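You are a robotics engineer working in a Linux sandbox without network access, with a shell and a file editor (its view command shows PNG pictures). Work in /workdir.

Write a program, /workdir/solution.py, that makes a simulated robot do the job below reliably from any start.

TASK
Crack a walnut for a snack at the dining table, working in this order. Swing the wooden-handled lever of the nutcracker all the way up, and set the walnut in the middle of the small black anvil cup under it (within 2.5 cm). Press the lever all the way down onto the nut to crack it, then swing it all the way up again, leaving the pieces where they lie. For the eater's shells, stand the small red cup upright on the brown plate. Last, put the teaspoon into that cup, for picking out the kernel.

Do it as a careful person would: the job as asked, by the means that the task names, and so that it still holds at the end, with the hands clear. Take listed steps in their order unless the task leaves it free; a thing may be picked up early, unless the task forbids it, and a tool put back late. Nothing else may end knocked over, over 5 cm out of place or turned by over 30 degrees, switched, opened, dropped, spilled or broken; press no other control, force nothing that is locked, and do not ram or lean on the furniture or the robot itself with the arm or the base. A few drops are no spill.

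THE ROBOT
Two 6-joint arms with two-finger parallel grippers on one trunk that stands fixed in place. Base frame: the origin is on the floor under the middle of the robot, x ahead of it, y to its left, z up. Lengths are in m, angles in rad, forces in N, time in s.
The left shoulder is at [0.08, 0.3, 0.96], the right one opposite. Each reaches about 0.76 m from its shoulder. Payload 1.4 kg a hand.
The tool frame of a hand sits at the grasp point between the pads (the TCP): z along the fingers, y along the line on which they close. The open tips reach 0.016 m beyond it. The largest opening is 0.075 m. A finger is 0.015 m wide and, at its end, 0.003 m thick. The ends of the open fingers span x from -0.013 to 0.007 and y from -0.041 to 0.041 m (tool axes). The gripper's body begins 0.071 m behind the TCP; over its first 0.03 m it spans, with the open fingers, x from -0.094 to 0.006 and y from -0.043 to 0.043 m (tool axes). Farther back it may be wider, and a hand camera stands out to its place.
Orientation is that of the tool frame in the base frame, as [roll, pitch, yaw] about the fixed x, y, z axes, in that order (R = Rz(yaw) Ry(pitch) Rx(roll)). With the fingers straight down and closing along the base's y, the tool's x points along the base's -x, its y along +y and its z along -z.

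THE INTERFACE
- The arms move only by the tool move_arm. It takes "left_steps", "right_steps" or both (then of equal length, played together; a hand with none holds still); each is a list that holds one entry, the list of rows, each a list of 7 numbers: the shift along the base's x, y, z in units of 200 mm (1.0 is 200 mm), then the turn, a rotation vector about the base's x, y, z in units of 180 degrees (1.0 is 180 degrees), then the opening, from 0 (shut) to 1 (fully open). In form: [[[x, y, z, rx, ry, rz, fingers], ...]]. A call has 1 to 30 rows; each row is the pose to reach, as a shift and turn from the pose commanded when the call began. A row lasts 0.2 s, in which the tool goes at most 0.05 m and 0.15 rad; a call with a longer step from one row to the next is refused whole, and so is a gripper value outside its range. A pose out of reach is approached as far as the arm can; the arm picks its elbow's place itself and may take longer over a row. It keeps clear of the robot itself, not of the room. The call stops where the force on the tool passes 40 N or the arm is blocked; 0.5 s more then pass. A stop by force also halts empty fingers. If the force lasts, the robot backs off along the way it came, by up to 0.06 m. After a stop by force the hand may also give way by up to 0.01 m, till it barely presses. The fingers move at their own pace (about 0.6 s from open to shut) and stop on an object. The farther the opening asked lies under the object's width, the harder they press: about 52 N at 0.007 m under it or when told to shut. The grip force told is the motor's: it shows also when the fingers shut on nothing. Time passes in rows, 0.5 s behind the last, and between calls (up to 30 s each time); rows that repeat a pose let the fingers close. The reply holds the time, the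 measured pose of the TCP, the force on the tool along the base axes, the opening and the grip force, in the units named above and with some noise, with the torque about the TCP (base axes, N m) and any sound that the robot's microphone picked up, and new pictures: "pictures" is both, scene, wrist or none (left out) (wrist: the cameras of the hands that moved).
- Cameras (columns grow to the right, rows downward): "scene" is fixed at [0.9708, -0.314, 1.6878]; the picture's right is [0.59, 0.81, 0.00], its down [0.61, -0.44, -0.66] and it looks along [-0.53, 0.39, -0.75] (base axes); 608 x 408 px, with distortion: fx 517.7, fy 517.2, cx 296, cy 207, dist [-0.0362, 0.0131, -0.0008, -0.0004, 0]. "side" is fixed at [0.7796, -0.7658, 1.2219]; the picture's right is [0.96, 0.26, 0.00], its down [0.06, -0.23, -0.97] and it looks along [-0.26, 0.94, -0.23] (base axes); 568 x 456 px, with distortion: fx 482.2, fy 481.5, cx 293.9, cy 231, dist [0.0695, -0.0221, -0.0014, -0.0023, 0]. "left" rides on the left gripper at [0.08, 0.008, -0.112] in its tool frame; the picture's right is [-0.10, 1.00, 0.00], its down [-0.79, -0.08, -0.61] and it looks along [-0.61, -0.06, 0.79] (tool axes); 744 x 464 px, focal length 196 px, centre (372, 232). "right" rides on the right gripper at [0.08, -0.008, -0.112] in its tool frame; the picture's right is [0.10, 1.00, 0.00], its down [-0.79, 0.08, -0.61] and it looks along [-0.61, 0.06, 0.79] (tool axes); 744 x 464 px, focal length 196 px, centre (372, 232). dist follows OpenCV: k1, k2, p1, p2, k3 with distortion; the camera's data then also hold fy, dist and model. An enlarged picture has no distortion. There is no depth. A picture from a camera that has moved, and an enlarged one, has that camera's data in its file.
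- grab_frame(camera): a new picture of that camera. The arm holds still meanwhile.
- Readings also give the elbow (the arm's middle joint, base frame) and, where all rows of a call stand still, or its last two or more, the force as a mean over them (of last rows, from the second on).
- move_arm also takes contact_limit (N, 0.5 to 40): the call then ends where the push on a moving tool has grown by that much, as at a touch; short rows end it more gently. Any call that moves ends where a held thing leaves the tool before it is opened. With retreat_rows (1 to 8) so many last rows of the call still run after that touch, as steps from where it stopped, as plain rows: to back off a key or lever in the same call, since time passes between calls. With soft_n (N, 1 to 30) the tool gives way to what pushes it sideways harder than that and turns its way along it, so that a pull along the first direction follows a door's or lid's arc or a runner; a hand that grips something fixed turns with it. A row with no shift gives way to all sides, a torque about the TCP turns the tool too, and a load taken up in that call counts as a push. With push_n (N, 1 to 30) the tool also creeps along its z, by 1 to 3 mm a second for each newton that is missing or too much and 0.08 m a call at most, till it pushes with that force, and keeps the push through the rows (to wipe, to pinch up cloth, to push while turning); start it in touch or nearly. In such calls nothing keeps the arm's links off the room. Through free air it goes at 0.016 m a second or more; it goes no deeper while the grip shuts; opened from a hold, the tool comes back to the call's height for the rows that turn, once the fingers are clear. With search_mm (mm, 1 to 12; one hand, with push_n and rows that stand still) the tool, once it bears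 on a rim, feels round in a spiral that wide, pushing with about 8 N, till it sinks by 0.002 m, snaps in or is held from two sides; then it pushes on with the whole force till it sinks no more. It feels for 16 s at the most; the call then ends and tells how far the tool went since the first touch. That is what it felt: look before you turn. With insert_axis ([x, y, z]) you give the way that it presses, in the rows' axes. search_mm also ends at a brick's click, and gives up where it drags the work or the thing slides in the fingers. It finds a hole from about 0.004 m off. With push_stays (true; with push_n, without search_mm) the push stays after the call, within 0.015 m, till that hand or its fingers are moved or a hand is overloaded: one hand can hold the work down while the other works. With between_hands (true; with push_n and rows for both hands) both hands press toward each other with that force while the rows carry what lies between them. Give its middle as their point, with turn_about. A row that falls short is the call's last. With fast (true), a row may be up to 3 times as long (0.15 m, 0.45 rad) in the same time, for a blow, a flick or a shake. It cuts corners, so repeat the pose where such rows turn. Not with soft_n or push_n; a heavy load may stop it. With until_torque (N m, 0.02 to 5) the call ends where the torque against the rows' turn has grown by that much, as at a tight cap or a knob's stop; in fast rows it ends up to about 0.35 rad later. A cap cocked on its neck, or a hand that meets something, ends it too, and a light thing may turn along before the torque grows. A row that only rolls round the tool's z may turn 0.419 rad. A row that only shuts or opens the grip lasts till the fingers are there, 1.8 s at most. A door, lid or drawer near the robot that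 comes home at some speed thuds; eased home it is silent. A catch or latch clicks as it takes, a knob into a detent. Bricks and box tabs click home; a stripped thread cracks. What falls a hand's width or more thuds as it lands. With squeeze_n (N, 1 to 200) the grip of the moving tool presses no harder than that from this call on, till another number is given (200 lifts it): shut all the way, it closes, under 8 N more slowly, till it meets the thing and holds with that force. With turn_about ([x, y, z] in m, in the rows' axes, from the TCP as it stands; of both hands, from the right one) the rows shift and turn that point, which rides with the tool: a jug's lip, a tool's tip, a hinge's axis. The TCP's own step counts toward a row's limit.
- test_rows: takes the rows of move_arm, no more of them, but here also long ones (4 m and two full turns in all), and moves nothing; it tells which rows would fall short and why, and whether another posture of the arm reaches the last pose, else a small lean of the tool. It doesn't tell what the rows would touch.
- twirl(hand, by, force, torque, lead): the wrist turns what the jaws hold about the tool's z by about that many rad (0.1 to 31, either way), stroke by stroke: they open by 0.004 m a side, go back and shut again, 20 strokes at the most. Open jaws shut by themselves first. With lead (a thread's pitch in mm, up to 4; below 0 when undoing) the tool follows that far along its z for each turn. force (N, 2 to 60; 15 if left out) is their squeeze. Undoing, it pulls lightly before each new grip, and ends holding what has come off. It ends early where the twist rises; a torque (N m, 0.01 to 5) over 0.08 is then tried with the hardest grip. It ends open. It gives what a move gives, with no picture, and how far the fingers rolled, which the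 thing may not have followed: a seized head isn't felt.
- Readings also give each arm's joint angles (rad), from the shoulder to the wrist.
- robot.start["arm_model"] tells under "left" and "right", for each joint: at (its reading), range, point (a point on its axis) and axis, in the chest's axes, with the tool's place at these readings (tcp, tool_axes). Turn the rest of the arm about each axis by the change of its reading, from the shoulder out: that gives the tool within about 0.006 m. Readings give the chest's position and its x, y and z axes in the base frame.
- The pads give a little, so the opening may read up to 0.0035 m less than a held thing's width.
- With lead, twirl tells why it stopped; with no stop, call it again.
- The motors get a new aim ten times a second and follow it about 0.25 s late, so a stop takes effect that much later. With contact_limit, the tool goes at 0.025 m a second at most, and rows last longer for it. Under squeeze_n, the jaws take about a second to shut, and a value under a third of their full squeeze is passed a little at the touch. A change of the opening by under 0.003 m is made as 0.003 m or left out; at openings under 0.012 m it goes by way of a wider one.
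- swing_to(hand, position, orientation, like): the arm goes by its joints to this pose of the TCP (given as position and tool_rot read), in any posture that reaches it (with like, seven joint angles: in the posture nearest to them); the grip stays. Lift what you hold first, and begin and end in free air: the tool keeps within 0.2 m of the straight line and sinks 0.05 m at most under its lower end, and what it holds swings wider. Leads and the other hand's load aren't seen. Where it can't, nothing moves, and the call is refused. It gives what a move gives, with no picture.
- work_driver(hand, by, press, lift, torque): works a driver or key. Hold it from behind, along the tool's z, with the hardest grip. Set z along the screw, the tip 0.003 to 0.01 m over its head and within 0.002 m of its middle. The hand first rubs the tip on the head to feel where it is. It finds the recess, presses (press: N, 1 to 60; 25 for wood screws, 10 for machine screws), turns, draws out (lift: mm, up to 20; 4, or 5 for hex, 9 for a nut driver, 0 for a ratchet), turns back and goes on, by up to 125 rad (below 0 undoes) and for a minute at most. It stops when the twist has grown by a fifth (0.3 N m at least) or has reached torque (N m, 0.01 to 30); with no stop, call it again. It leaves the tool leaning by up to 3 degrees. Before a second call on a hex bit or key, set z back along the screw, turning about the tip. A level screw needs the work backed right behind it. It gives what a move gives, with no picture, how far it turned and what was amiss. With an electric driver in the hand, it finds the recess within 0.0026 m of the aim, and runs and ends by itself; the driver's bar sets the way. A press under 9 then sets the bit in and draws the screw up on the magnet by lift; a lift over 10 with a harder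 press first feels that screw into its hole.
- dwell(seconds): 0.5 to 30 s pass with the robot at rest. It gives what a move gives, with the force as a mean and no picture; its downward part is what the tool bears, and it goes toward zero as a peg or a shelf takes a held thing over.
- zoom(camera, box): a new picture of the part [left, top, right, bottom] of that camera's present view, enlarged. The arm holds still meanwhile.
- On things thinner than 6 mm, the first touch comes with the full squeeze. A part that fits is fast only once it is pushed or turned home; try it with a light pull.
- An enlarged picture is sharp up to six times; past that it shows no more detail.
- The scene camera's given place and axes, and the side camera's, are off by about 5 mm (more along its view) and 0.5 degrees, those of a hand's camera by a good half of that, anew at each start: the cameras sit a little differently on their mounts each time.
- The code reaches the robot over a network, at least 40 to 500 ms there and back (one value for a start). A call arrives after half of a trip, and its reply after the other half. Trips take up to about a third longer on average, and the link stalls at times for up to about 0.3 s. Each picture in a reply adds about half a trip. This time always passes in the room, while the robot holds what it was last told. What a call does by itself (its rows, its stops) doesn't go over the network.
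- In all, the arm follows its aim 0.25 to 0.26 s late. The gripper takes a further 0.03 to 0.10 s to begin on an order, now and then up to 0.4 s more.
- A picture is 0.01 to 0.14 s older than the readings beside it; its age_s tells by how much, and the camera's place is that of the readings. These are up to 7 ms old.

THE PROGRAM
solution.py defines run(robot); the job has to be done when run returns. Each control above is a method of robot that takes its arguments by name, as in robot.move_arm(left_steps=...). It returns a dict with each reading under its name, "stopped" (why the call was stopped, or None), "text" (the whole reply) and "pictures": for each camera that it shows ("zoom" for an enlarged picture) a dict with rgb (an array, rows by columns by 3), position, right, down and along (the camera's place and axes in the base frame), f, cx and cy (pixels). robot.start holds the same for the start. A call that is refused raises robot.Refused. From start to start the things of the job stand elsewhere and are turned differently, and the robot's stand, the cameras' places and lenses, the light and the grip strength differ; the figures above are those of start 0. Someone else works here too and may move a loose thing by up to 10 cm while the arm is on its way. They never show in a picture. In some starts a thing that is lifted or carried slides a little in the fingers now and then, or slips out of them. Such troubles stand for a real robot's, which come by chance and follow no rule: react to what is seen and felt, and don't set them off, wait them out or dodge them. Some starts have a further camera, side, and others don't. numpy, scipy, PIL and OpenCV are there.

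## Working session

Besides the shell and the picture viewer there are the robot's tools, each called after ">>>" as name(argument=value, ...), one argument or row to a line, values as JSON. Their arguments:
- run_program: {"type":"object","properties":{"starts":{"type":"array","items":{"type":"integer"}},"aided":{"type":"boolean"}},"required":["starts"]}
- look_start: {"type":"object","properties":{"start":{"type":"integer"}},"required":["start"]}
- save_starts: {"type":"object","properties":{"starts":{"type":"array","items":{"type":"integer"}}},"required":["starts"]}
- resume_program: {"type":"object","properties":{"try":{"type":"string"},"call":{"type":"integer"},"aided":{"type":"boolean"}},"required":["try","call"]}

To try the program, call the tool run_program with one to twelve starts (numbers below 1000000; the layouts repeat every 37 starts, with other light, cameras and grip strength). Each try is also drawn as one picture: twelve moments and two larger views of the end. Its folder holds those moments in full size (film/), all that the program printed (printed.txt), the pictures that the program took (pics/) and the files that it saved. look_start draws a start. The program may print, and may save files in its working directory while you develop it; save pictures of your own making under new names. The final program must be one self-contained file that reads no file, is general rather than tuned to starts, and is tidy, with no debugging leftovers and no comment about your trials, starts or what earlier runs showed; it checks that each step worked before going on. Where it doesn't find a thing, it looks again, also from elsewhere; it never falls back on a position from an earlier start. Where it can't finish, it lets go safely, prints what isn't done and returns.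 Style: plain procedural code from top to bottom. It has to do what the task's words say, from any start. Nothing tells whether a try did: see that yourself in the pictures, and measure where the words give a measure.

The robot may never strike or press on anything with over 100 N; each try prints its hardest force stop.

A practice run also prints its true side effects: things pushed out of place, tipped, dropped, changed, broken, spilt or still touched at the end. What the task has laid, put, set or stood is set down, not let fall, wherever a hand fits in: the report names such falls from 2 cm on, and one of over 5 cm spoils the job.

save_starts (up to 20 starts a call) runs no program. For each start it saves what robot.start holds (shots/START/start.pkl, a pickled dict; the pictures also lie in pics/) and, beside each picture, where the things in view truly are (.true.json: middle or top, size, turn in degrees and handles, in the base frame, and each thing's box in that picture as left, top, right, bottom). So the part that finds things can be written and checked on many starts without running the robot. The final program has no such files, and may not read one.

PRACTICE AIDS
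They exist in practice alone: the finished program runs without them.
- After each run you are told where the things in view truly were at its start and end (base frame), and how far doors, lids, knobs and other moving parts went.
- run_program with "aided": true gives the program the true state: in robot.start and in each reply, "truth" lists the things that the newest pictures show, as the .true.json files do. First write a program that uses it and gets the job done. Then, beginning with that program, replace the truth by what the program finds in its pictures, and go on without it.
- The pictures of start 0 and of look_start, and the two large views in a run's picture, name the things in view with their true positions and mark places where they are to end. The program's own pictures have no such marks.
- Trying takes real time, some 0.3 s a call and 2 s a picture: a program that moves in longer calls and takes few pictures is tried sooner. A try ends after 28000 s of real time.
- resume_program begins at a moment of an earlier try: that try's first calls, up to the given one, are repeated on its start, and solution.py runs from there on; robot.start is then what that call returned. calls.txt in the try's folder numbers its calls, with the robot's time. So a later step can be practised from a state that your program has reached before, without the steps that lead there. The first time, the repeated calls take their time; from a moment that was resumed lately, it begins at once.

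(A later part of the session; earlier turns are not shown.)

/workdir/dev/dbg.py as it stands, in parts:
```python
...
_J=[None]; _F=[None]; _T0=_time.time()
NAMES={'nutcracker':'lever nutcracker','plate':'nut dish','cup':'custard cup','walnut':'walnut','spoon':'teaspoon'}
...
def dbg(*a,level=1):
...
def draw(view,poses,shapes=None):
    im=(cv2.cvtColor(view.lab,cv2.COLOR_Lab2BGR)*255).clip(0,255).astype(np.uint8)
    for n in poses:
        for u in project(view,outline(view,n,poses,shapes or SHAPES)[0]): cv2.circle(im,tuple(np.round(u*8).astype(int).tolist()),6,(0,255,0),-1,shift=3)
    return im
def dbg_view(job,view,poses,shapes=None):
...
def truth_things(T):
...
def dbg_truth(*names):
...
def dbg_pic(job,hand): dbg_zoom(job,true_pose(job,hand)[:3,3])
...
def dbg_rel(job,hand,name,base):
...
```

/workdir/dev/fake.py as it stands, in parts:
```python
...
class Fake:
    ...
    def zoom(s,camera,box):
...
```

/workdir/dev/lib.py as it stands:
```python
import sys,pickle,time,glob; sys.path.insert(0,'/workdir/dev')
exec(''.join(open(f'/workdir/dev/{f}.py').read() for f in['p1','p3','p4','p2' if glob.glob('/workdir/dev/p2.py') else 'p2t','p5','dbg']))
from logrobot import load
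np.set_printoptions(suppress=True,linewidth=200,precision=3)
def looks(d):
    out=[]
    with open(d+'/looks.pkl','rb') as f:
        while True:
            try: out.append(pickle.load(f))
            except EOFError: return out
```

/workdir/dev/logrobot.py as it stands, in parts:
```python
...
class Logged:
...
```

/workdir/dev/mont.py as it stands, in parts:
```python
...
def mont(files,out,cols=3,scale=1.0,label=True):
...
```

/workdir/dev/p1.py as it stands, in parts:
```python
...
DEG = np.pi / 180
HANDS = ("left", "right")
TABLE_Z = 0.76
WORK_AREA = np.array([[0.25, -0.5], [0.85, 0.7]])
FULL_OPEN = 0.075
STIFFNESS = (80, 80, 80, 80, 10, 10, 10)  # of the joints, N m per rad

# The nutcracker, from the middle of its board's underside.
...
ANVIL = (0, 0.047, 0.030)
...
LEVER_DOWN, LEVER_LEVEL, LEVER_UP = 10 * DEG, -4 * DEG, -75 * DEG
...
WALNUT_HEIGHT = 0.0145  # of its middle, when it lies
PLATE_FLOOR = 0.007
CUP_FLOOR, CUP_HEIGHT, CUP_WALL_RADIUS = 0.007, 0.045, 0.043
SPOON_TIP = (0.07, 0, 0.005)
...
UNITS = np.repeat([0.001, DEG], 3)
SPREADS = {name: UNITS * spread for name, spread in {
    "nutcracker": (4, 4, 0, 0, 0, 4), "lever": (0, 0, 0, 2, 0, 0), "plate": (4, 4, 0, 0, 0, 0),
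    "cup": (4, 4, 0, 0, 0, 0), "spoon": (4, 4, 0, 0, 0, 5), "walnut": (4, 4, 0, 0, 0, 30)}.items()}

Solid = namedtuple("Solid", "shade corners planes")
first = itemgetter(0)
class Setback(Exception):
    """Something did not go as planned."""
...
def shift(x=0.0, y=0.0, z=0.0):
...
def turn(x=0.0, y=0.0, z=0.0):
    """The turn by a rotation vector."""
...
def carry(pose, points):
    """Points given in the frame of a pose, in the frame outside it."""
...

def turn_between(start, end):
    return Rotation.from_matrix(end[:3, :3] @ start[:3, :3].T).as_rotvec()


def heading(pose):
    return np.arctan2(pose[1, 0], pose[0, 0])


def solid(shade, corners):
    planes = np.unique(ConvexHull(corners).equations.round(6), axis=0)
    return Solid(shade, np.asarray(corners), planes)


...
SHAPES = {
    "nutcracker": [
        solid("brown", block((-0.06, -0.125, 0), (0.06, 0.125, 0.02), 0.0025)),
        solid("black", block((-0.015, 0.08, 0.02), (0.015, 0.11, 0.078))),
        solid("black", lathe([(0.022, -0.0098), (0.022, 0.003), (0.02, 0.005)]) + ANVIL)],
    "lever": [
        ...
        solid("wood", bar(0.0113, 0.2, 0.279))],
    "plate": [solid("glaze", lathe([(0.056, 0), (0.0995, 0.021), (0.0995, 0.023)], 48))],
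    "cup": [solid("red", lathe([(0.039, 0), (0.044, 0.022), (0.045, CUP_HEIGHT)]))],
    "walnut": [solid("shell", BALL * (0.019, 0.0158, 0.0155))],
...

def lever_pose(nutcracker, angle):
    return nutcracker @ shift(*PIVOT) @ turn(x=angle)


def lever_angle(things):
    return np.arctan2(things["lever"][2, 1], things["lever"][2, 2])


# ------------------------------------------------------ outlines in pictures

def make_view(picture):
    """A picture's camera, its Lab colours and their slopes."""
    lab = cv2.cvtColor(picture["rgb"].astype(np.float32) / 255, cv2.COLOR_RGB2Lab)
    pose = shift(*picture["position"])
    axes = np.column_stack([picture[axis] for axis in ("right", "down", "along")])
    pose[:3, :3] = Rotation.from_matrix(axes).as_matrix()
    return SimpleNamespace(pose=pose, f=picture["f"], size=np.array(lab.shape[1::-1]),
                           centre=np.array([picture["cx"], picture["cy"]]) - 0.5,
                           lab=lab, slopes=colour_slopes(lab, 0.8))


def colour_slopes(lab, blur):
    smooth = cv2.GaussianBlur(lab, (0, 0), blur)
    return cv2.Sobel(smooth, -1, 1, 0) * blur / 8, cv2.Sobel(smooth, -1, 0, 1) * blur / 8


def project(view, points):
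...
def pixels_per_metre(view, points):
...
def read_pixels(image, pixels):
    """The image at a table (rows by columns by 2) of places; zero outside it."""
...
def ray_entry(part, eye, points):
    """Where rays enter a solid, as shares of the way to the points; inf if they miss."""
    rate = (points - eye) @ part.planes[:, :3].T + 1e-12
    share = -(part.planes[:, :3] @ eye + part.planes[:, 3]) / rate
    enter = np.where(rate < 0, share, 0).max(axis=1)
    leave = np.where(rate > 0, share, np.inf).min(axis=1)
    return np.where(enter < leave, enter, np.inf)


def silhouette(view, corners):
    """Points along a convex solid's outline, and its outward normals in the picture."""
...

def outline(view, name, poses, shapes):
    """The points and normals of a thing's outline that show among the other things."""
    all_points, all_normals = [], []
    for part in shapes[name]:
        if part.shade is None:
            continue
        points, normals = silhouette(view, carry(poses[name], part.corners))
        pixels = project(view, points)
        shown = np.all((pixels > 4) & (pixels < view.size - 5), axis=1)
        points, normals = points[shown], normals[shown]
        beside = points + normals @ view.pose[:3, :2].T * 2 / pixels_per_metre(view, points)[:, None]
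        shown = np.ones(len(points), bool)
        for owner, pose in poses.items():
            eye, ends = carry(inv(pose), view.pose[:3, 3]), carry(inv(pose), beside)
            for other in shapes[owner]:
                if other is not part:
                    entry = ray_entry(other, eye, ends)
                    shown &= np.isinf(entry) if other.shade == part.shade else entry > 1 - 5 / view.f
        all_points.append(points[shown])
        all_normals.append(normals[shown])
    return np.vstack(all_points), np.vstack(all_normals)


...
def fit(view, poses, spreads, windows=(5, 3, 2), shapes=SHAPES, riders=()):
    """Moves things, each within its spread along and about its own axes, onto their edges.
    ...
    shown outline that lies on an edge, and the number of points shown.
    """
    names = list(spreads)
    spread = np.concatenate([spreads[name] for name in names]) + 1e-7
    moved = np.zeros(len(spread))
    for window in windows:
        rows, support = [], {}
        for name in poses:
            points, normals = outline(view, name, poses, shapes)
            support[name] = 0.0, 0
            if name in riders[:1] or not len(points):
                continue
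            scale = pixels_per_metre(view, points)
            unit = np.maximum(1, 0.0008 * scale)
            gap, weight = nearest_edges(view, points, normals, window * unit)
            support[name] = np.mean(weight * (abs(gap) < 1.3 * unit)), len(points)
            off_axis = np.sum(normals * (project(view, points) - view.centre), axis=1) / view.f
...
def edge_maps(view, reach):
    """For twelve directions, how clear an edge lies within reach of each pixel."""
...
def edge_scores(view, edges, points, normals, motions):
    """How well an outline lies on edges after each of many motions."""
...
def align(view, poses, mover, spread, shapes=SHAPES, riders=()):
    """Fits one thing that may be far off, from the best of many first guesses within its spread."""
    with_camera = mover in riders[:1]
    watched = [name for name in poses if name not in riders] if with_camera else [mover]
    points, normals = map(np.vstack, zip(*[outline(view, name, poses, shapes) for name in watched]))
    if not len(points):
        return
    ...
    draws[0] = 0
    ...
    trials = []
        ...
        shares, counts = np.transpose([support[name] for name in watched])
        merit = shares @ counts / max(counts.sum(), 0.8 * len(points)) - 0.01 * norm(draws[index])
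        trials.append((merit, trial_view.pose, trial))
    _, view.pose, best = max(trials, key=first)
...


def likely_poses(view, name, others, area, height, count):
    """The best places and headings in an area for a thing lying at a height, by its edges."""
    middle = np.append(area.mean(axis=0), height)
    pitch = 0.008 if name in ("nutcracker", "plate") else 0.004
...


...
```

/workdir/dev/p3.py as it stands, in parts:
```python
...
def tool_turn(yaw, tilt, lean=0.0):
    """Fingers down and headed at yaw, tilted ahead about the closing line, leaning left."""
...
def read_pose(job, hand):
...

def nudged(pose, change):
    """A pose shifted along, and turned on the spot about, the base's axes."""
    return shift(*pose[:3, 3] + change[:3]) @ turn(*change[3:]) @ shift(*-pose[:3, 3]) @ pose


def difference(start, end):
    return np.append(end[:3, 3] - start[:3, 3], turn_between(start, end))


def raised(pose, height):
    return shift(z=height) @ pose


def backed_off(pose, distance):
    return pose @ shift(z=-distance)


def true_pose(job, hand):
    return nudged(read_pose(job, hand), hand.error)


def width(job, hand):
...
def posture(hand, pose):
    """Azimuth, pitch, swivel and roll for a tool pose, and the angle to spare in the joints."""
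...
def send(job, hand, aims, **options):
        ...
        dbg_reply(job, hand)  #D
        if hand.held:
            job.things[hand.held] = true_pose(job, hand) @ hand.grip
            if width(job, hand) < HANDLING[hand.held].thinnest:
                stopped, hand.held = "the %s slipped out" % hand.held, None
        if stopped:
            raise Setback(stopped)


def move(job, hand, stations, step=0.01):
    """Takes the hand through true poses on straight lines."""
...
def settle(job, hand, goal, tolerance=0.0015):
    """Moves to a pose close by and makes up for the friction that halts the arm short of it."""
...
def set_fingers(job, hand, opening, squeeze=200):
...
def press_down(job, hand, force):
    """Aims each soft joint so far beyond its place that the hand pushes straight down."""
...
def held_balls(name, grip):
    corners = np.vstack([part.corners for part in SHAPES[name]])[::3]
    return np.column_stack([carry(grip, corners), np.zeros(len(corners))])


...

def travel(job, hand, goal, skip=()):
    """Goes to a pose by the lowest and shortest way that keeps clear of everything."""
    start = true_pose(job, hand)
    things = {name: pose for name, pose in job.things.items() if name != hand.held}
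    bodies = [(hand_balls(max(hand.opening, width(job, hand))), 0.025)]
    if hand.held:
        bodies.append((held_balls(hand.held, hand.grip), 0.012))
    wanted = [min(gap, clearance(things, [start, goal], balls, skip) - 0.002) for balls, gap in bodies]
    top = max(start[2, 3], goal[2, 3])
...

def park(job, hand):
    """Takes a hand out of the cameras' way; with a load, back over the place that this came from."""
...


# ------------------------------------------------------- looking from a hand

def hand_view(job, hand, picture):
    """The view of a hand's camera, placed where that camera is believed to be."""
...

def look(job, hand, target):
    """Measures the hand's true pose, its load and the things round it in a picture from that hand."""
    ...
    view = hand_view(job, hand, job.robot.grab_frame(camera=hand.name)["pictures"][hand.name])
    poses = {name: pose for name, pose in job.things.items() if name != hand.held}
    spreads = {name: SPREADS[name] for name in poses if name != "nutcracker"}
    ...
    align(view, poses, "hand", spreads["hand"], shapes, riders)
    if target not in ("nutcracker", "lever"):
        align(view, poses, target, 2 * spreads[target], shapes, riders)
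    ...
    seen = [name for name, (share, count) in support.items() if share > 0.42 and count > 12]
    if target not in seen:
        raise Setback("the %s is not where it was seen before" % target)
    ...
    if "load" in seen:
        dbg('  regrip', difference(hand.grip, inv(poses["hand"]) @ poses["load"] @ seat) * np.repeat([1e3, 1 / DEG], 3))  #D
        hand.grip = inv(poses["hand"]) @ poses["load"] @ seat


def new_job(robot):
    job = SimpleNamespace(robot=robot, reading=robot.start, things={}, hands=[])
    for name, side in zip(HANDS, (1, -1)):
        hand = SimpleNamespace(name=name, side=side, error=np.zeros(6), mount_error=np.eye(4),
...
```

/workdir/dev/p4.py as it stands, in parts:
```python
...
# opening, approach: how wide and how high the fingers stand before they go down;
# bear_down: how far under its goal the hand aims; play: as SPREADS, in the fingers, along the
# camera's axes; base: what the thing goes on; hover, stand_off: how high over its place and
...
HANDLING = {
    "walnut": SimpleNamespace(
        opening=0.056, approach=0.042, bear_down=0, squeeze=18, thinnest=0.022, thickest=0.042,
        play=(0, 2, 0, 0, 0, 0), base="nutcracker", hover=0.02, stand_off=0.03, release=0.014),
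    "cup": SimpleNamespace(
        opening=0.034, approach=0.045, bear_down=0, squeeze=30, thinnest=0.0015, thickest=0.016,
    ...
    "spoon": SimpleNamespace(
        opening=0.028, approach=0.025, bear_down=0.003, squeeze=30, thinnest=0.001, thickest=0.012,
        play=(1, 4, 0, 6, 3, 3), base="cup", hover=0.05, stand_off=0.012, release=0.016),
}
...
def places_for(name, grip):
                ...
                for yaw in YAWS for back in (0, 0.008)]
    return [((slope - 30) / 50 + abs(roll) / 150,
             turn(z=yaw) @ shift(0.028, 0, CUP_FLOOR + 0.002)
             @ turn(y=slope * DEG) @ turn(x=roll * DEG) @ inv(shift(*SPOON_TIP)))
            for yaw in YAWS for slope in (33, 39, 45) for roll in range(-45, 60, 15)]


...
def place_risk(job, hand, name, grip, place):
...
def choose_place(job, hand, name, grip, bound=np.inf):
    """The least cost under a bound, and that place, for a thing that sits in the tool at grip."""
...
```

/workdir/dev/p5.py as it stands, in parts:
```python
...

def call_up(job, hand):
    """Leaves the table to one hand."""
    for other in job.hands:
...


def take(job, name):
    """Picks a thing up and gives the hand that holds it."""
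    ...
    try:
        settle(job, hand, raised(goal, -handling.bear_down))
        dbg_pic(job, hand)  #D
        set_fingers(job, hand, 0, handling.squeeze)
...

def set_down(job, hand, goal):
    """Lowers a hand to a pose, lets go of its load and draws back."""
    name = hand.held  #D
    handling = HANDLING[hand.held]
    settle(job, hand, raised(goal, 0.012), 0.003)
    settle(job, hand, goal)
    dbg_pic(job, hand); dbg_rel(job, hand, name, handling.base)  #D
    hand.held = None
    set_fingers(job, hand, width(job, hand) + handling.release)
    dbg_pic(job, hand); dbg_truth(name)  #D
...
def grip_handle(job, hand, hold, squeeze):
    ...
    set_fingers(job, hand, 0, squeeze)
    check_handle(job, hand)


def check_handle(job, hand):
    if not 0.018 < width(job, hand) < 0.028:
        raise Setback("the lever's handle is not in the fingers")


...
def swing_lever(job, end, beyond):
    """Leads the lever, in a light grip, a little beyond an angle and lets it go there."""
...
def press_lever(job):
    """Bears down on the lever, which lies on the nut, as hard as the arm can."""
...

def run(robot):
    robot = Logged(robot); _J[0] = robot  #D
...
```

```bash
cd /workdir/dev && mkdir -p old && cp p?.py old/ && python - <<'E'
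import re
def sub(f,a,b,n=1):
    s=open(f).read(); assert s.count(a)>=1,(f,a); assert n==0 or s.count(a)==n,(f,a,s.count(a)); open(f,'w').write(s.replace(a,b))
def cut(f,a,b,new=''):
    s=open(f).read(); i=s.index(a); j=s.index(b,i) if b else len(s); open(f,'w').write(s[:i]+new+s[j:])
open('ed.py','w').write('''def sub(f,a,b,n=1):
    s=open(f).read(); assert s.count(a)>=1,(f,a); assert n==0 or s.count(a)==n,(f,a,s.count(a)); open(f,'w').write(s.replace(a,b))
def cut(f,a,b,new=''):
    s=open(f).read(); i=s.index(a); j=s.index(b,i) if b else len(s); open(f,'w').write(s[:i]+new+s[j:])
''')
f='p1.py'
sub(f,'PLATE_FLOOR = 0.007','PLATE_FLOOR = 0.006')
sub(f,'0.007, 0.045, 0.043','0.007, 0.045, 0.039')
sub(f,'"shade corners planes")','"shade corners planes hollow")')
sub(f,'def solid(shade, corners):','def solid(shade, corners, hollow=False):\n    """A convex solid; a hollow one is open at the top."""')
sub(f,'np.asarray(corners), planes)','np.asarray(corners), planes, hollow)')
sub(f,'(0.0995, 0.023)], 48))]','(0.0995, 0.023)], 48), True)]')
sub(f,'(0.045, CUP_HEIGHT)]))]','(0.045, CUP_HEIGHT)]), True)]')
cut(f,'def turn_between','def heading','''def nudged(pose, change):
    """A pose shifted along, and turned on the spot about, the base's axes."""
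    return shift(*pose[:3, 3] + change[:3]) @ turn(*change[3:]) @ shift(*-pose[:3, 3]) @ pose


def difference(start, end):
    """The change that nudges one pose into another."""
    rotation = Rotation.from_matrix(end[:3, :3] @ start[:3, :3].T)
    return np.append(end[:3, 3] - start[:3, 3], rotation.as_rotvec())


def raised(pose, height):
    return shift(z=height) @ pose


def backed_off(pose, distance):
    return pose @ shift(z=-distance)


''')
cut('p3.py','def nudged','def true_pose')
sub(f,'''def lever_pose(''','''def corners_of(name, pose):
    return carry(pose, np.vstack([part.corners for part in SHAPES[name]]))


def lever_pose(''')
sub(f,'''things["lever"][2, 2])
''','''things["lever"][2, 2])


def leaning_spoon(yaw, slope, roll):
    """The spoon's pose in the cup's frame when its tip is on the floor, at the wall."""
    return (turn(z=yaw) @ shift(0.028, 0, CUP_FLOOR + 0.002)
            @ turn(y=slope) @ turn(x=roll) @ inv(shift(*SPOON_TIP)))


def lying_at(things, name, spots):
    """Where a thing is when it lies at these x and y: on the table, the plate or the nutcracker."""
    points = np.column_stack([spots, np.full(len(spots), TABLE_Z + WALNUT_HEIGHT * (name == "walnut"))])
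    if name in ("cup", "spoon", "walnut"):
        radius = norm(spots - things["plate"][:2, 3], axis=1)
        local = carry(inv(things["nutcracker"]), points)[:, :2]
        points[:, 2] += np.interp(radius, (0.057, 0.068, 0.1), (PLATE_FLOOR, 0.017, 0.024), right=0)
        points[:, 2] += 0.02 * np.all(abs(local) < (0.06, 0.125), axis=1)
        points[:, 2] += 0.01 * (norm(local - ANVIL[:2], axis=1) < 0.02)
    return points
''')
sub(f,'''    enter = np.where(rate < 0, share, 0).max(axis=1)
    leave = np.where(rate > 0, share, np.inf).min(axis=1)
    return np.where(enter < leave, enter, np.inf)
''','''    inward = np.where(rate < 0, share, 0)
    enter, leave = inward.max(axis=1), np.where(rate > 0, share, np.inf).min(axis=1)
    through_opening = part.hollow & (part.planes[inward.argmax(axis=1), 2] > 0.99)
    return np.where(enter < leave, np.where(through_opening, leave, enter), np.inf)
''')
sub(f,'"""Where rays enter a solid,','"""Where rays meet a solid,')
sub(f,'''def outline(view, name, poses, shapes):
    """The points and normals of a thing's outline that show among the other things."""
    all_points, all_normals = [], []
    for part in shapes[name]:
        if part.shade is None:
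            continue
''','''def outline(view, names, poses, shapes):
    """The points and normals of some things' outlines that show among the other things."""
    all_points, all_normals = [np.zeros((0, 3))], [np.zeros((0, 2))]
    for name, part in [(name, part) for name in names for part in shapes[name] if part.shade]:
''')
sub(f,'points, normals = outline(view, name, poses, shapes)','points, normals = outline(view, [name], poses, shapes)')
sub(f,'map(np.vstack, zip(*[outline(view, name, poses, shapes) for name in watched]))','outline(view, watched, poses, shapes)')
sub(f,'''        merit = shares @ counts / max(counts.sum(), 0.8 * len(points)) - 0.01 * norm(draws[index])
''','''        strayed = norm(difference(np.eye(4), inv(poses[mover]) @ trial[mover]) / np.maximum(spread, UNITS))
        merit = shares @ counts / max(counts.sum(), 0.8 * len(points)) - 0.012 * strayed
''')
cut(f,'\n\ndef likely_poses',None)
sub('dbg.py','outline(view,n,poses','outline(view,[n],poses')

f='p3.py'
sub(f,'''        if hand.held:
            job.things[hand.held] = true_pose(job, hand) @ hand.grip
            if width(job, hand) < HANDLING[hand.held].thinnest:
                stopped, hand.held = "the %s slipped out" % hand.held, None
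''','''        if hand.held and width(job, hand) < HANDLING[hand.held].thinnest:
            stopped, hand.held = "the %s slipped out" % hand.held, None
''')
sub(f,'''    corners = np.vstack([part.corners for part in SHAPES[name]])[::3]
    return np.column_stack([carry(grip, corners), np.zeros(len(corners))])
''','''    corners = corners_of(name, grip)[::3]
    return np.column_stack([corners, np.zeros(len(corners))])
''')
sub(f,'def travel(job, hand, goal, skip=()):','def travel(job, hand, goal):')
sub(f,'''    start = true_pose(job, hand)
    things = {name: pose for name, pose in job.things.items() if name != hand.held}
''','''    start, things = true_pose(job, hand), job.things
''')
sub(f,'balls, skip) -','balls) -',2)
cut(f,'def park(','\n\n# ------------------------------------------------------- looking','''def park(job):
    """Takes the hands out of the view; a loaded one back over the place that its load came from."""
    for hand in job.hands:
        goal = shift(0.2, 0.4 * hand.side, 0.97) @ tool_turn(35 * DEG * hand.side, 0)
        if hand.held:
            goal = raised(hand.taken_from @ inv(hand.grip), 0.03)
        if norm(difference(true_pose(job, hand), goal)[:3]) > 0.03:
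            travel(job, hand, goal)
''')
sub(f,'def look(job, hand, target):','def look(job, hand, target=None):')
sub(f,'poses = {name: pose for name, pose in job.things.items() if name != hand.held}','poses = dict(job.things)')
sub(f,'if target not in ("nutcracker", "lever"):','if target not in (None, "nutcracker", "lever"):')
sub(f,'if target not in seen:','if target and target not in seen:')
sub(f,'''poses["load"] @ seat


def new_job''','''poses["load"] @ seat
    return view


def new_job''')
cut(f,'\n\ndef new_job',None)

f='p4.py'
sub(f,'''abs(roll) / 150,
             turn(z=yaw) @ shift(0.028, 0, CUP_FLOOR + 0.002)
             @ turn(y=slope * DEG) @ turn(x=roll * DEG) @ inv(shift(*SPOON_TIP)))''','''abs(roll) / 150, leaning_spoon(yaw, slope * DEG, roll * DEG))''')
sub(f,'bear_down=0.003','bear_down=4.5')
sub(f,'play=(1, 4, 0, 6, 3, 3), base="cup", hover=0.05,','play=(0.5, 4, 2, 6, 0, 0), base="cup", hover=0.04,')
sub(f,'# bear_down: how far under its goal the hand aims;','# bear_down: how hard the fingertips rest on the table;')
E
cat > p2.py <<'E'


# ------------------------------------------------------------- finding things

# The share of a thing's outline that has to lie on edges, and its range of hue and of chroma in Lab.
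LOOKS = {
    "nutcracker": (0.45, (-180, 180), (0, 150)), "lever": (0.45, (-180, 180), (0, 150)),
    "plate": (0.4, (-180, 180), (0, 150)), "cup": (0.42, (5, 55), (18, 150)),
    "spoon": (0.55, (-180, 180), (0, 24)), "walnut": (0.45, (40, 81), (15, 58))}


def close_up(job, camera, wide, points, margin):
    """An enlarged part of a camera's wide view, round some points."""
    pixels, reach = project(wide, points), margin * pixels_per_metre(wide, points)[:, None]
    low = np.clip((pixels - reach).min(axis=0), 0, wide.size - 60)
    high = np.clip((pixels + reach).max(axis=0), low + 60, wide.size)
    view = make_view(job.robot.zoom(camera=camera, box=[int(edge) for edge in (*low, *high)])["pictures"]["zoom"])
    view.pose = wide.pose
    return view


def likeness(view, name, poses):
    """Fits a thing to a picture and tells how like it that is; from 1 on, it counts as seen."""
    least, hues, chromas = LOOKS[name]
    share, count = fit(view, poses, {name: SPREADS[name]})[name]
    inside = []
    for part in SHAPES[name]:
        corners = carry(poses[name], part.corners)
        inside += [0.6 * silhouette(view, corners)[0] + 0.4 * corners.mean(axis=0)]
    inside = np.vstack(inside)
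    if not count:
        return 0
    _, a, b = np.median(read_pixels(view.lab, project(view, inside)[None])[0], axis=0)
    coloured = hues[0] <= np.arctan2(b, a) / DEG <= hues[1] and chromas[0] < np.hypot(a, b) < chromas[1]
    view.note = (name, share, count, len(inside), _, np.arctan2(b, a) / DEG, np.hypot(a, b))  #D
    return coloured * share / least * min(1, count / (0.75 * len(inside)))


def likely_poses(view, name, others, area):
    """(likeness, pose) for the places and headings in an area where a thing best fits the edges."""
    middle = lying_at(others, name, area.mean(axis=0)[None])[0]
    pitch = 0.008 if name in ("nutcracker", "plate") else 0.004
    edges = edge_maps(view, 0.6 * pitch * min(pixels_per_metre(view, middle), 3000))
    grid = lying_at(others, name, np.mgrid[[slice(*span, pitch) for span in area.T]].reshape(2, -1).T)
    pixels = project(view, grid)
    free = np.all((pixels > 0) & (pixels < view.size), axis=1)
    for owner, pose in others.items():
        for part in SHAPES[owner]:
            free &= ray_entry(part, carry(inv(pose), view.pose[:3, 3]), carry(inv(pose), grid)) > 0.995
    motions, found = np.tile(np.eye(4), (free.sum(), 1, 1)), []
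    motions[:, :3, 3] = grid[free] - middle
    yaw_step = {"nutcracker": 5, "spoon": 5, "walnut": 120}.get(name, 360)
    for yaw in np.arange(0, 360, yaw_step) * DEG:
        pose = shift(*middle) @ turn(z=yaw)
        points, normals = map(np.vstack, zip(*[silhouette(view, carry(pose, part.corners)) for part in SHAPES[name]]))
        if len(points):
            scores = edge_scores(view, edges, points, normals, motions)
            found += [(scores[i], motions[i] @ pose) for i in np.argsort(-scores)[:150]]
    kept = []
    for _, pose in sorted(found, key=first, reverse=True):
        if len(kept) < 6 and not any(
                norm(pose[:3, 3] - other[:3, 3]) < 0.02
                and (yaw_step > 5 or pose[:3, 0] @ other[:3, 0] > 0) for other in kept):
            kept.append(pose)
    trials = [{**others, name: pose} for pose in kept]
    return [(likeness(view, name, poses), poses[name]) for poses in trials]


def sight(job, camera, wide, name, guess):
    """Tells whether a close-up shows a thing near a pose, and if so notes where."""
    margin, doubt = (0.22, 13) if name == "lever" else (0.07, 2)
    view = close_up(job, camera, wide, corners_of(name, guess), margin)
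    poses = {**job.things, name: guess}
    align(view, poses, name, doubt * SPREADS[name])
    seen = likeness(view, name, poses) >= 1
    dbg('sight', camera, view.note, poses[name][:3, 3] * 1e3, lever_angle(poses) / DEG if name == 'lever' else heading(poses[name]) / DEG, '' if seen else 'NO'); dbg_view(job, view, poses)  #D
    if seen:
        job.things[name] = poses[name]
    if seen and name == "nutcracker" and not sight(job, camera, wide, "lever", lever_pose(poses[name], -32 * DEG)):
        del job.things[name]
    return name in job.things


def guesses(job, camera, wide, name, last):
    """Poses worth a close-up: the last one, then finds in the whole work area and in parts of it."""
    if last is not None:
        yield last
    for counts in ((1, 1), (2, 4)):
        size, found = (WORK_AREA[1] - WORK_AREA[0]) / counts, []
        for tile in np.ndindex(counts):
            area = WORK_AREA[0] + size * [tile, np.add(tile, 1)]
            corners = [(x, y, TABLE_Z) for x, y in itertools.product(*area.T)]
            found += likely_poses(close_up(job, camera, wide, corners, 0.07), name, job.things, area)
        yield from [pose for merit, pose in sorted(found, key=first, reverse=True)[:3] if merit > 0.6]


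def wide_views(job):
    """The scene camera's view, then those of the free hands from above the table."""
    yield "scene", make_view(job.robot.start["pictures"]["scene"])
    for hand in job.hands:
        if not hand.held:
            hand.opening = FULL_OPEN
            travel(job, hand, shift(0.33, 0.1 + 0.2 * hand.side, 1.0) @ tool_turn(0, 25 * DEG))
            yield hand.name, look(job, hand)


def find(job, name):
    """Tells whether any camera shows a thing, and notes where."""
    last = job.things.get(name)
    for camera, wide in wide_views(job):
        known = job.things
        job.things = {other: pose for other, pose in known.items()
                      if other != name and (other, name) != ("lever", "nutcracker")}
        if any(sight(job, camera, wide, name, guess) for guess in guesses(job, camera, wide, name, last)):
            return True
        job.things = known
    return False


def survey(job):
    """Finds all things that are not in a hand, under the lever or in pieces."""
    for name in ("nutcracker", "plate", "cup", "spoon", "walnut"):
        park(job)
        if name in [hand.held for hand in job.hands]:
            continue
        if name == "walnut" and in_place(job, name) and not lever_is_up(job):
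            continue
        if not find(job, name) and not (name == "walnut" and job.pressed):
            raise Setback("the %s is nowhere to be seen" % name)
    park(job)
    dbg_truth('lever', *NAMES)  #D


def lever_is_up(job):
    return "lever" in job.things and lever_angle(job.things) < LEVER_UP + 3.5 * DEG


def in_place(job, name):
    """Whether a thing was last seen where it belongs."""
    base = HANDLING[name].base
    if name not in job.things or base not in job.things:
        return False
    point, spot, leeway = {
        "walnut": ((0, 0, 0), np.add(ANVIL, (0, 0, WALNUT_HEIGHT)), 0.016),
        "cup": ((0, 0, 0), (0, 0, PLATE_FLOOR), 0.025),
        "spoon": (SPOON_TIP, (0, 0, CUP_FLOOR), 0.045)}[name]
    off = carry(inv(job.things[base]) @ job.things[name], point) - spot
    return norm(off[:2]) < leeway and abs(off[2]) < 0.015
E
python - <<'E'
from ed import *
f='p5.py'
cut(f,'def call_up','def take')
sub(f,'    call_up(job, hand)\n','',2)
cut(f,'    try:\n        settle(job, hand, raised(goal, -h','def set_down','''    try:
        settle(job, hand, raised(goal, 0.001))
        if handling.bear_down:
            press_down(job, hand, handling.bear_down)
        dbg_pic(job, hand)  #D
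        set_fingers(job, hand, 0, handling.squeeze)
        if not handling.thinnest < width(job, hand) < handling.thickest:
            set_fingers(job, hand, handling.opening)
            raise Setback("the fingers missed the %s" % name)
        hand.held, hand.grip, hand.taken_from = name, inv(tool), job.things.pop(name)
        dbg('  took', difference(goal, true_pose(job, hand)) / UNITS); dbg_pic(job, hand); dbg_truth(name)  #D
    finally:
        move(job, hand, [raised(goal, 0.028 if hand.held else 0.06)])
    return hand


def put(job, hand):
    """Carries a hand's load over its place, looks until both stay as seen, and sets it down."""
    name, place = hand.held, None
    handling = HANDLING[name]
    drawn_back = shift(x=-0.02 if name == "spoon" else 0)
    for stand_off in (handling.stand_off, 0, 0, 0, 0):
        if place is None or place_risk(job, hand, name, hand.grip, place) == np.inf:
            _, place = choose_place(job, hand, name, hand.grip)
            dbg('  place', _)  #D
        if place is None:
            break
        aimed = job.things[handling.base] @ place
        travel(job, hand, backed_off(raised(aimed @ drawn_back @ inv(hand.grip), handling.hover), stand_off))
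        aimed = aimed @ inv(hand.grip)
        look(job, hand, handling.base)
        goal = job.things[handling.base] @ place @ inv(hand.grip)
        dbg_rel(job, hand, name, handling.base)  #D
        dbg('  risk', place_risk(job, hand, name, hand.grip, place), Rotation.from_matrix(place[:3, :3]).as_euler('xyz') / DEG, posture(hand, goal)[0] / DEG, difference(aimed, goal) / UNITS)  #D
        steady = not stand_off and norm(difference(aimed, goal) / UNITS) < 14
        if steady and place_risk(job, hand, name, hand.grip, place) < np.inf:
            set_down(job, hand, goal)
            return
    put_back(job, hand)
    raise Setback("the %s cannot be brought to its place in this grip" % name)


def put_back(job, hand):
    goal = hand.taken_from @ inv(hand.grip)
    travel(job, hand, raised(goal, 0.028))
    look(job, hand)
    set_down(job, hand, hand.taken_from @ inv(hand.grip))


''')
sub(f,'''    name = hand.held  #D
    handling = HANDLING[hand.held]
''','''    name, pose = hand.held, goal @ hand.grip
    handling = HANDLING[name]
''')
sub(f,'''    hand.held = None
    set_fingers''','''    hand.held, job.things[name] = None, pose
    if name == "spoon" and in_place(job, name):
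        job.things[name] = shift(*job.things["cup"][:3, 3]) @ leaning_spoon(heading(pose), 31 * DEG, 0)
    else:
        job.things[name] = shift(*pose[:3, 3]) @ turn(z=heading(pose))
    set_fingers''')
sub(f,'''            check_handle(job, hand)
        move(job, hand, [start])
''','''            check_handle(job, hand)
            if start[2, 3] - true_pose(job, hand)[2, 3] > 0.07:
                raise Setback("the lever does not bear the hand")
        move(job, hand, [start])
        if hardest < 20:
            raise Setback("the lever was not pressed hard enough")
''')
cut(f,'def run(robot)',None,'''def open_steps(job):
    """What is still to do, in order, going by what was last seen and felt."""
    nut_in = in_place(job, "walnut")
    return [step for step, done in (
        ("raise the lever", nut_in or lever_is_up(job)),
        ("place the walnut", nut_in),
        ("press the lever", job.pressed),
        ("raise the lever", job.pressed and lever_is_up(job)),
        ("place the cup", in_place(job, "cup")),
        ("place the spoon", in_place(job, "spoon"))) if not done]


def do_step(job, step):
    action, _, name = step.split()
    dbg('=====', step)  #D
    if action == "raise":
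        swing_lever(job, LEVER_UP, -3 * DEG)
    elif action == "press":
        if lever_angle(job.things) < LEVER_LEVEL:
            swing_lever(job, 3 * DEG, 2 * DEG)
        press_lever(job)
        job.pressed = True
    else:
        job.pressed &= name != "walnut"
        holders = [hand for hand in job.hands if hand.held == name]
        put(job, holders[0] if holders else take(job, name))


def new_job(robot):
    job = SimpleNamespace(robot=robot, reading=robot.start, things={}, hands=[], pressed=False)
    for name, side in zip(HANDS, (1, -1)):
        hand = SimpleNamespace(name=name, side=side, error=np.zeros(6), mount_error=np.eye(4),
                               mount_known=False, opening=FULL_OPEN, held=None, grip=None, taken_from=None)
        hand.aim = read_pose(job, hand)
        job.hands.append(hand)
    return job


def let_go(job):
    """Puts back what the hands hold and takes them clear."""
    for hand in job.hands:
        if hand.held:
            put_back(job, hand)
    park(job)


def run(robot):
    robot = Logged(robot); _J[0] = robot  #D
    job = new_job(robot)
    for _ in range(ROUNDS):
        try:
            survey(job)
            if not open_steps(job):
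                print("The job is done.")
                dbg_end(job)  #D
                return
            do_step(job, open_steps(job)[0])
        except (Setback, robot.Refused) as trouble:
            print("Setback:", trouble)
            dbg('SETBACK', trouble)  #D
    try:
        let_go(job)
    except (Setback, robot.Refused) as trouble:
        print("The hands may not be clear:", trouble)
    print("Not done:", ", ".join(open_steps(job)) or "the last check")
''')
sub('p1.py','FULL_OPEN = 0.075\n','FULL_OPEN = 0.075\nROUNDS = 18  # of looking and then doing the next open step\n')
open('dbg.py','a').write('''def dbg_end(job):
    dbg('END',job.reading['time_s'],_time.time()-_T0,_time.process_time())
''')
sub('lib.py',"'p1','p3','p4','p2' if glob.glob('/workdir/dev/p2.py') else 'p2t','p5','dbg'","'p1','p3','p4','p2','p5','dbg'")
E
cat > build.sh <<'E'
cd /workdir/dev; cat p1.py p3.py p4.py p2.py p5.py dbg.py > ../solution.py
cat p1.py p3.py p4.py p2.py p5.py | grep -v '#D$' > ../final.py
python -m py_compile ../solution.py ../final.py
E
sh build.sh
cat > t.py <<'E'
from lib import *
import lib
from fake import Fake
lib.park=lambda job:None
lib.dbg=lambda *a,**k:None
for d in sorted(glob.glob('/workdir/runs/014_*'))[int(sys.argv[1])::2]:
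    R=Fake(d); job=new_job(R); job.hands=[]; T=truth_things(R.truth); t0=time.time()
    try: survey(job)
    except Setback as e: print(e)
    n1=R.n; t1=time.time()-t0; survey(job)
    print(d[-3:],n1,R.n-n1,'%.0fs %.0fs'%(t1,time.time()-t0-t1),' '.join('%s %s'%(n[:3],(difference(T[n],job.things[n])/UNITS)[[0,1]+([5] if n in('nutcracker','spoon') else [3] if n=='lever' else [])].round().astype(int)) for n in job.things),flush=True)
E
export OMP_NUM_THREADS=1 OPENBLAS_NUM_THREADS=1; (python t.py 0 > /tmp/o0 2>&1 & python t.py 1 > /tmp/o1 2>&1; wait); cat /tmp/o0 /tmp/o1 | sed 's/  */ /g'
```

```text
111 11 6 21s 3s nut [3 5 0] lev [3 5 0] pla [4 6] cup [3 7] spo [2 5 0] wal [6 1]
115 11 6 18s 3s nut [-9 -2 -1] lev [-8 -2 2] pla [-6 -3] cup [-8 -2] spo [-10 -2 0] wal [-11 -4]
the nutcracker is nowhere to be seen
Traceback (most recent call last):
 File "/workdir/dev/t.py", line 10, in <module>
 n1=R.n; t1=time.time()-t0; survey(job)
 ~~~~~~^^^^^
 File "<string>", line 890, in survey
lib.Setback: the nutcracker is nowhere to be seen
113 11 6 21s 3s nut [0 6 0] lev [0 6 0] pla [1 5] cup [1 6] spo [-1 7 0] wal [0 7]
117 12 6 20s 3s nut [-5 -1 1] lev [-7 -1 0] pla [-8 -3] cup [-5 -3] spo [-5 -1 0] wal [-4 0]
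120 11 6 20s 3s nut [3 6 0] lev [3 6 0] pla [6 6] cup [7 7] spo [ 4 7 -1] wal [5 7]
the nutcracker is nowhere to be seen
Traceback (most recent call last):
 File "/workdir/dev/t.py", line 10, in <module>
 n1=R.n; t1=time.time()-t0; survey(job)
 ~~~~~~^^^^^
 File "<string>", line 890, in survey
lib.Setback: the nutcracker is nowhere to be seen
```

```bash
cd /workdir/dev && export OMP_NUM_THREADS=1 OPENBLAS_NUM_THREADS=1 && cat > t2.py <<'E'
from lib import *
import lib
from fake import Fake
from mont import mont
lib.park=lambda job:None
ims=[]
lib.dbg_view=lambda job,v,p,s=None: ims.append(draw(v,p))
for s in sys.argv[1:]:
    R=Fake('/workdir/runs/014_start'+s); job=new_job(R); job.hands=[]
    find(job,'nutcracker')
mont(ims[:6],'/tmp/a.jpg',3,.8)
E
python t2.py 118 124 111
```

```text
sight scene (nutcracker,0.729,552,586,34.8,30.5,4.95) [483.2 240.5 760.0] -0.0298 
sight scene (lever,0.134,235,306,64.7,78.8,38.4) [483.3 335.5 834.0] -45.2 NO
sight scene (nutcracker,0.736,552,586,34.9,29.9,4.93) [483.2 240.4 760.0] -0.0176 
sight scene (lever,0.13,235,306,64.7,78.7,38.2) [483.3 335.4 834.0] -45.2 NO
sight scene (nutcracker,0.311,548,582,37.4,61.8,22.2) [491.4 189.8 760.0] 0.392 NO
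sight scene (nutcracker,0.729,552,586,34.7,30.6,4.94) [483.2 240.5 760.0] -0.0282 
sight scene (lever,0.134,235,306,64.7,78.8,38.4) [483.3 335.5 834.0] -45.2 NO
sight scene (nutcracker,0.494,566,584,37.4,53.8,24) [483.1 240.1 760.0] -180 
sight scene (lever,0.397,199,242,42.9,59.4,29.3) [483.6 145.1 834.0] -0.925 NO
sight scene (nutcracker,0.408,552,586,47.4,80.3,27.7) [482.8 289.9 760.0] 0.219 NO
sight scene (nutcracker,0.714,565,582,28.1,22.5,3.01) [545.0 -61.0 760.0] -0.229 
sight scene (lever,0.0441,226,267,77.4,78.1,45.8) [545.4 34.0 834.0] -32.7 NO
sight scene (nutcracker,0.529,550,584,34.4,55.2,17) [545.0 -61.1 760.0] 180 
sight scene (lever,0.386,214,272,37.4,60.3,22) [544.3 -156.1 834.0] 2 NO
sight scene (nutcracker,0.364,531,582,40.1,65.9,24.4) [268.6 162.5 760.0] -87.7 NO
sight scene (nutcracker,0.71,565,582,28.1,23.6,3.02) [545.0 -61.0 760.0] -0.216 
sight scene (lever,0.0437,226,267,77.3,78.1,45.8) [545.4 34.0 834.0] -32.6 NO
sight scene (nutcracker,0.71,565,582,28.1,23.6,3.02) [545.0 -61.0 760.0] -0.213 
sight scene (lever,0.0472,226,267,77.4,78.1,45.8) [545.4 34.0 834.0] -32.6 NO
sight scene (nutcracker,0.52,550,584,34.3,55.6,17) [544.9 -62.8 760.0] 180 
sight scene (lever,0.399,213,270,37.2,59.8,22.1) [544.4 -157.8 834.0] 2.05 NO
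sight scene (nutcracker,0.823,558,582,27.6,47.9,4.38) [602.9 -10.3 760.0] 0.239 
sight scene (lever,0.832,222,291,25.6,1.82,1.99) [602.5 84.7 834.0] 10.3 
```

```bash
cd /workdir/dev && export OMP_NUM_THREADS=1 OPENBLAS_NUM_THREADS=1 && python - <<'E'
from ed import *
f='p2.py'
cut(f,'def sight(','def guesses','''def sight(job, camera, wide, name, candidates):
    """Tells whether a close-up shows a thing near one of some poses, and if so notes where."""
    view = close_up(job, camera, wide, np.vstack([corners_of(name, pose) for pose in candidates]), 0.06)
    trials = [{**job.things, name: pose} for pose in candidates]
    _, poses = max([(likeness(view, name, poses), poses) for poses in trials], key=first)
    align(view, poses, name, 2 * SPREADS[name])
    seen = likeness(view, name, poses) >= 1
    dbg('sight', camera, view.note, poses[name][:3, 3] * 1e3, lever_angle(poses) / DEG if name == 'lever' else heading(poses[name]) / DEG, '' if seen else 'NO'); dbg_view(job, view, poses)  #D
    if seen:
        job.things[name] = poses[name]
    if seen and name == "nutcracker":
        levers = [lever_pose(poses[name], angle) for angle in np.linspace(LEVER_DOWN, LEVER_UP, 35)]
        if not sight(job, camera, wide, "lever", levers):
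            del job.things[name]
    return name in job.things


''')
sub(f,'name, guess) for guess','name, [guess]) for guess')
sub(f,'"lever": (0.45,','"lever": (0.48,')
E
(python t.py 0 > /tmp/o0 2>&1 & python t.py 1 > /tmp/o1 2>&1; wait); cat /tmp/o0 /tmp/o1 | sed 's/  */ /g'; sh build.sh
```

```text
111 11 6 20s 5s nut [3 5 0] lev [2 5 0] pla [4 6] cup [3 6] spo [2 5 0] wal [6 1]
115 11 6 19s 5s nut [-9 -2 -1] lev [-8 -3 2] pla [-6 -3] cup [-8 -2] spo [-10 -2 0] wal [-11 -3]
118 11 6 18s 5s nut [-17 6 0] lev [-17 6 1] pla [-13 5] cup [-17 6] spo [-19 7 0] wal [-18 4]
122 11 6 20s 5s nut [5 0 0] lev [5 0 0] pla [6 0] cup [ 8 -1] spo [6 1 0] wal [5 2]
126 12 6 21s 5s nut [2 0 0] lev [1 0 0] pla [2 1] cup [2 0] spo [2 1 0] wal [3 0]
129 11 6 19s 5s nut [-2 6 0] lev [-2 6 0] pla [-1 3] cup [0 2] spo [-1 5 0] wal [4 1]
113 11 6 21s 5s nut [0 6 0] lev [0 6 0] pla [1 5] cup [1 6] spo [0 7 0] wal [0 7]
117 12 6 22s 5s nut [-5 -1 1] lev [-7 -1 0] pla [-5 -2] cup [-5 -3] spo [-6 -1 0] wal [-5 0]
120 11 6 21s 4s nut [3 6 0] lev [3 6 0] pla [6 6] cup [7 7] spo [ 4 7 -1] wal [5 7]
124 11 6 20s 4s nut [-5 4 0] lev [-5 4 1] pla [-3 1] cup [2 2] spo [-2 4 0] wal [-2 7]
128 22 6 35s 5s nut [13 15 1] lev [11 15 0] pla [11 18] cup [ 9 18] spo [12 16 2] wal [14 12]
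131 11 6 20s 4s nut [11 2 0] lev [11 2 -1] pla [11 1] cup [13 2] spo [11 4 -1] wal [15 4]
```

>>> run_program(
  starts=[0,2,7,20],
  aided=true,
)

```text
start 0: the program ran to its end; ended at 352 s after 193 calls; force stops 0; side effects: none; picture: runs/015_start0/film.png
truly, at the start (base frame, m): nutcracker lever middle [0.6, -0.09, 0.803], turned to 10.0 degrees (shut -75.0, open 10.0); walnut middle [0.464, -0.155, 0.775], turned 51.0 degrees; nutcracker anvil top [0.6, 0.032, 0.79], turned 90.0 degrees; custard cup middle [0.47, 0.329, 0.783], turned 138.0 degrees; nut dish middle [0.686, 0.263, 0.772], turned -2.0 degrees; teaspoon middle [0.486, 0.122, 0.762], turned -100.0 degrees; beeswax candle middle [0.7, 0.42, 0.797], turned 90.0 degrees; lever nutcracker middle [0.6, -0.015, 0.799], turned 0.0 degrees; beeswax candle middle [0.77, 0.48, 0.797], turned 90.0 degrees
truly, at the end (base frame, m): nutcracker lever middle [0.6, 0.033, 1.001], turned to -75.0 degrees (shut -75.0, open 10.0); walnut middle [0.601, 0.036, 0.805], turned 59.0 degrees; nutcracker anvil top [0.6, 0.03, 0.79], turned 90.0 degrees; custard cup middle [0.689, 0.262, 0.788], turned 144.0 degrees; nut dish middle [0.686, 0.263, 0.772], turned -2.0 degrees; teaspoon middle [0.715, 0.245, 0.805], turned 148.0 degrees
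truly, parts that move: nutcracker lever turns from -75 (shut) to 10 (open) degrees: 10 at the start, -75 to 10 on the way, -75 at the end
The job is done.

start 2: the program ran to its end; ended at 339 s after 235 calls; force stops 1, the hardest at 52 N; side effects: none; picture: runs/015_start2/film.png
truly, at the start (base frame, m): nutcracker lever middle [0.6, -0.14, 0.803], turned to 10.0 degrees (shut -75.0, open 10.0); walnut middle [0.485, -0.032, 0.775], turned -14.0 degrees; nutcracker anvil top [0.6, -0.018, 0.79], turned 90.0 degrees; custard cup middle [0.475, 0.304, 0.783], turned -123.0 degrees; nut dish middle [0.65, 0.19, 0.772], turned 90.0 degrees; teaspoon middle [0.455, 0.111, 0.762], turned 149.0 degrees; beeswax candle middle [0.7, 0.37, 0.797], turned 90.0 degrees; lever nutcracker middle [0.6, -0.065, 0.799], turned 0.0 degrees; beeswax candle middle [0.77, 0.43, 0.797], turned 90.0 degrees
truly, at the end (base frame, m): nutcracker lever middle [0.6, -0.016, 1.0], turned to -74.6 degrees (shut -75.0, open 10.0); walnut middle [-20.251, 42.146, -99.985], turned 45.0 degrees; nutcracker anvil top [0.6, -0.018, 0.79], turned 90.0 degrees; custard cup middle [0.475, 0.304, 0.783], turned -123.0 degrees; nut dish middle [0.65, 0.19, 0.772], turned 90.0 degrees; teaspoon middle [0.455, 0.111, 0.762], turned 149.0 degrees; wooden spoon middle [-0.135, 0.7, 0.918], turned 90.0 degrees
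truly, parts that move: nutcracker lever turns from -75 (shut) to 10 (open) degrees: 10 at the start, -74.6 to 10 on the way, -74.6 at the end
Setback: stopped in row 1 (right hand): the force on the tool passed its limit at 52 N (the readings are from after the stop); the commanded pose is now the measured one
Setback: the right hand met something on its way
Setback: no hand can take the walnut to its place
Setback: no hand can take the walnut to its place
Setback: no hand can take the walnut to its place
Setback: no hand can take the walnut to its place
Setback: no hand can take the walnut to its place
Setback: no hand can take the walnut to its place
Setback: no hand can take the walnut to its place
Setback: no hand can take the walnut to its place
Setback: no hand can take the walnut to its place
Setback: no hand can take the walnut to its place
Setback: no hand can take the walnut to its place
Setback: no hand can take the walnut to its place
Not done: place the walnut, press the lever, raise the lever, place the cup, place the spoon

start 7: the program ran to its end; ended at 118 s after 62 calls; force stops 0; side effects: none; picture: runs/015_start7/film.png
truly, at the start (base frame, m): nutcracker lever middle [0.5, 0.16, 0.803], turned to 10.0 degrees (shut -75.0, open 10.0); walnut middle [0.322, 0.191, 0.775], turned -19.0 degrees; nutcracker anvil top [0.5, 0.282, 0.79], turned 90.0 degrees; custard cup middle [0.369, 0.49, 0.783], turned 139.0 degrees; nut dish middle [0.604, 0.507, 0.772], turned -93.0 degrees; teaspoon middle [0.358, 0.344, 0.762], turned 52.0 degrees; lever nutcracker middle [0.5, 0.235, 0.799], turned 0.0 degrees; beeswax candle middle [0.6, 0.67, 0.797], turned 90.0 degrees
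truly, at the end (base frame, m): nutcracker lever middle [0.5, 0.285, 1.001], turned to -75.0 degrees (shut -75.0, open 10.0); walnut middle [0.5, 0.291, 0.807], turned 98.0 degrees; nutcracker anvil top [0.5, 0.282, 0.79], turned 90.0 degrees; custard cup middle [0.369, 0.49, 0.783], turned 139.0 degrees; nut dish middle [0.604, 0.507, 0.772], turned -93.0 degrees; teaspoon middle [0.358, 0.344, 0.762], turned 52.0 degrees; lever nutcracker middle [0.499, 0.235, 0.799], turned 0.0 degrees; used porridge bowl middle [0.9, 0.32, 0.791], turned 90.0 degrees; beeswax candle middle [0.6, 0.67, 0.797], turned 90.0 degrees
truly, parts that move: nutcracker lever turns from -75 (shut) to 10 (open) degrees: 10 at the start, -75 to 10 on the way, -75 at the end
Setback: the left hand has no free way
Setback: the left hand has no free way
Setback: the left hand has no free way
Setback: the left hand has no free way
Setback: the left hand has no free way
Setback: the left hand has no free way
Setback: the left hand has no free way
Setback: the left hand has no free way
Setback: the left hand has no free way
Setback: the left hand has no free way
Setback: the left hand has no free way
Setback: the left hand has no free way
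Setback: the left hand has no free way
Setback: the left hand has no free way
Setback: the left hand has no free way
Setback: the left hand has no free way
The hands may not be clear: the left hand has no free way
Not done: press the lever, raise the lever, place the cup, place the spoon

start 20: the program ran to its end; ended at 436 s after 214 calls; force stops 0; side effects: none; picture: runs/015_start20/film.png
truly, at the start (base frame, m): nutcracker lever middle [0.6, -0.14, 0.803], turned to 10.0 degrees (shut -75.0, open 10.0); walnut middle [0.439, -0.105, 0.775], turned 148.0 degrees; nutcracker anvil top [0.6, -0.018, 0.79], turned 90.0 degrees; custard cup middle [0.454, 0.298, 0.783], turned -40.0 degrees; nut dish middle [0.708, 0.189, 0.772], turned 5.0 degrees; teaspoon middle [0.451, 0.022, 0.762], turned -91.0 degrees; beeswax candle middle [0.7, 0.37, 0.797], turned 90.0 degrees; lever nutcracker middle [0.6, -0.065, 0.799], turned 0.0 degrees; beeswax candle middle [0.77, 0.43, 0.797], turned 90.0 degrees
truly, at the end (base frame, m): nutcracker lever middle [0.6, -0.017, 1.001], turned to -75.0 degrees (shut -75.0, open 10.0); walnut middle [0.601, -0.017, 0.804], turned -122.0 degrees; nutcracker anvil top [0.6, -0.019, 0.79], turned 90.0 degrees; custard cup middle [0.699, 0.196, 0.788], turned -80.0 degrees; nut dish middle [0.708, 0.189, 0.772], turned 5.0 degrees; teaspoon middle [0.698, 0.224, 0.803], turned -80.0 degrees
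truly, parts that move: nutcracker lever turns from -75 (shut) to 10 (open) degrees: 10 at the start, -75 to 10 on the way, -75 at the end
The job is done.
```

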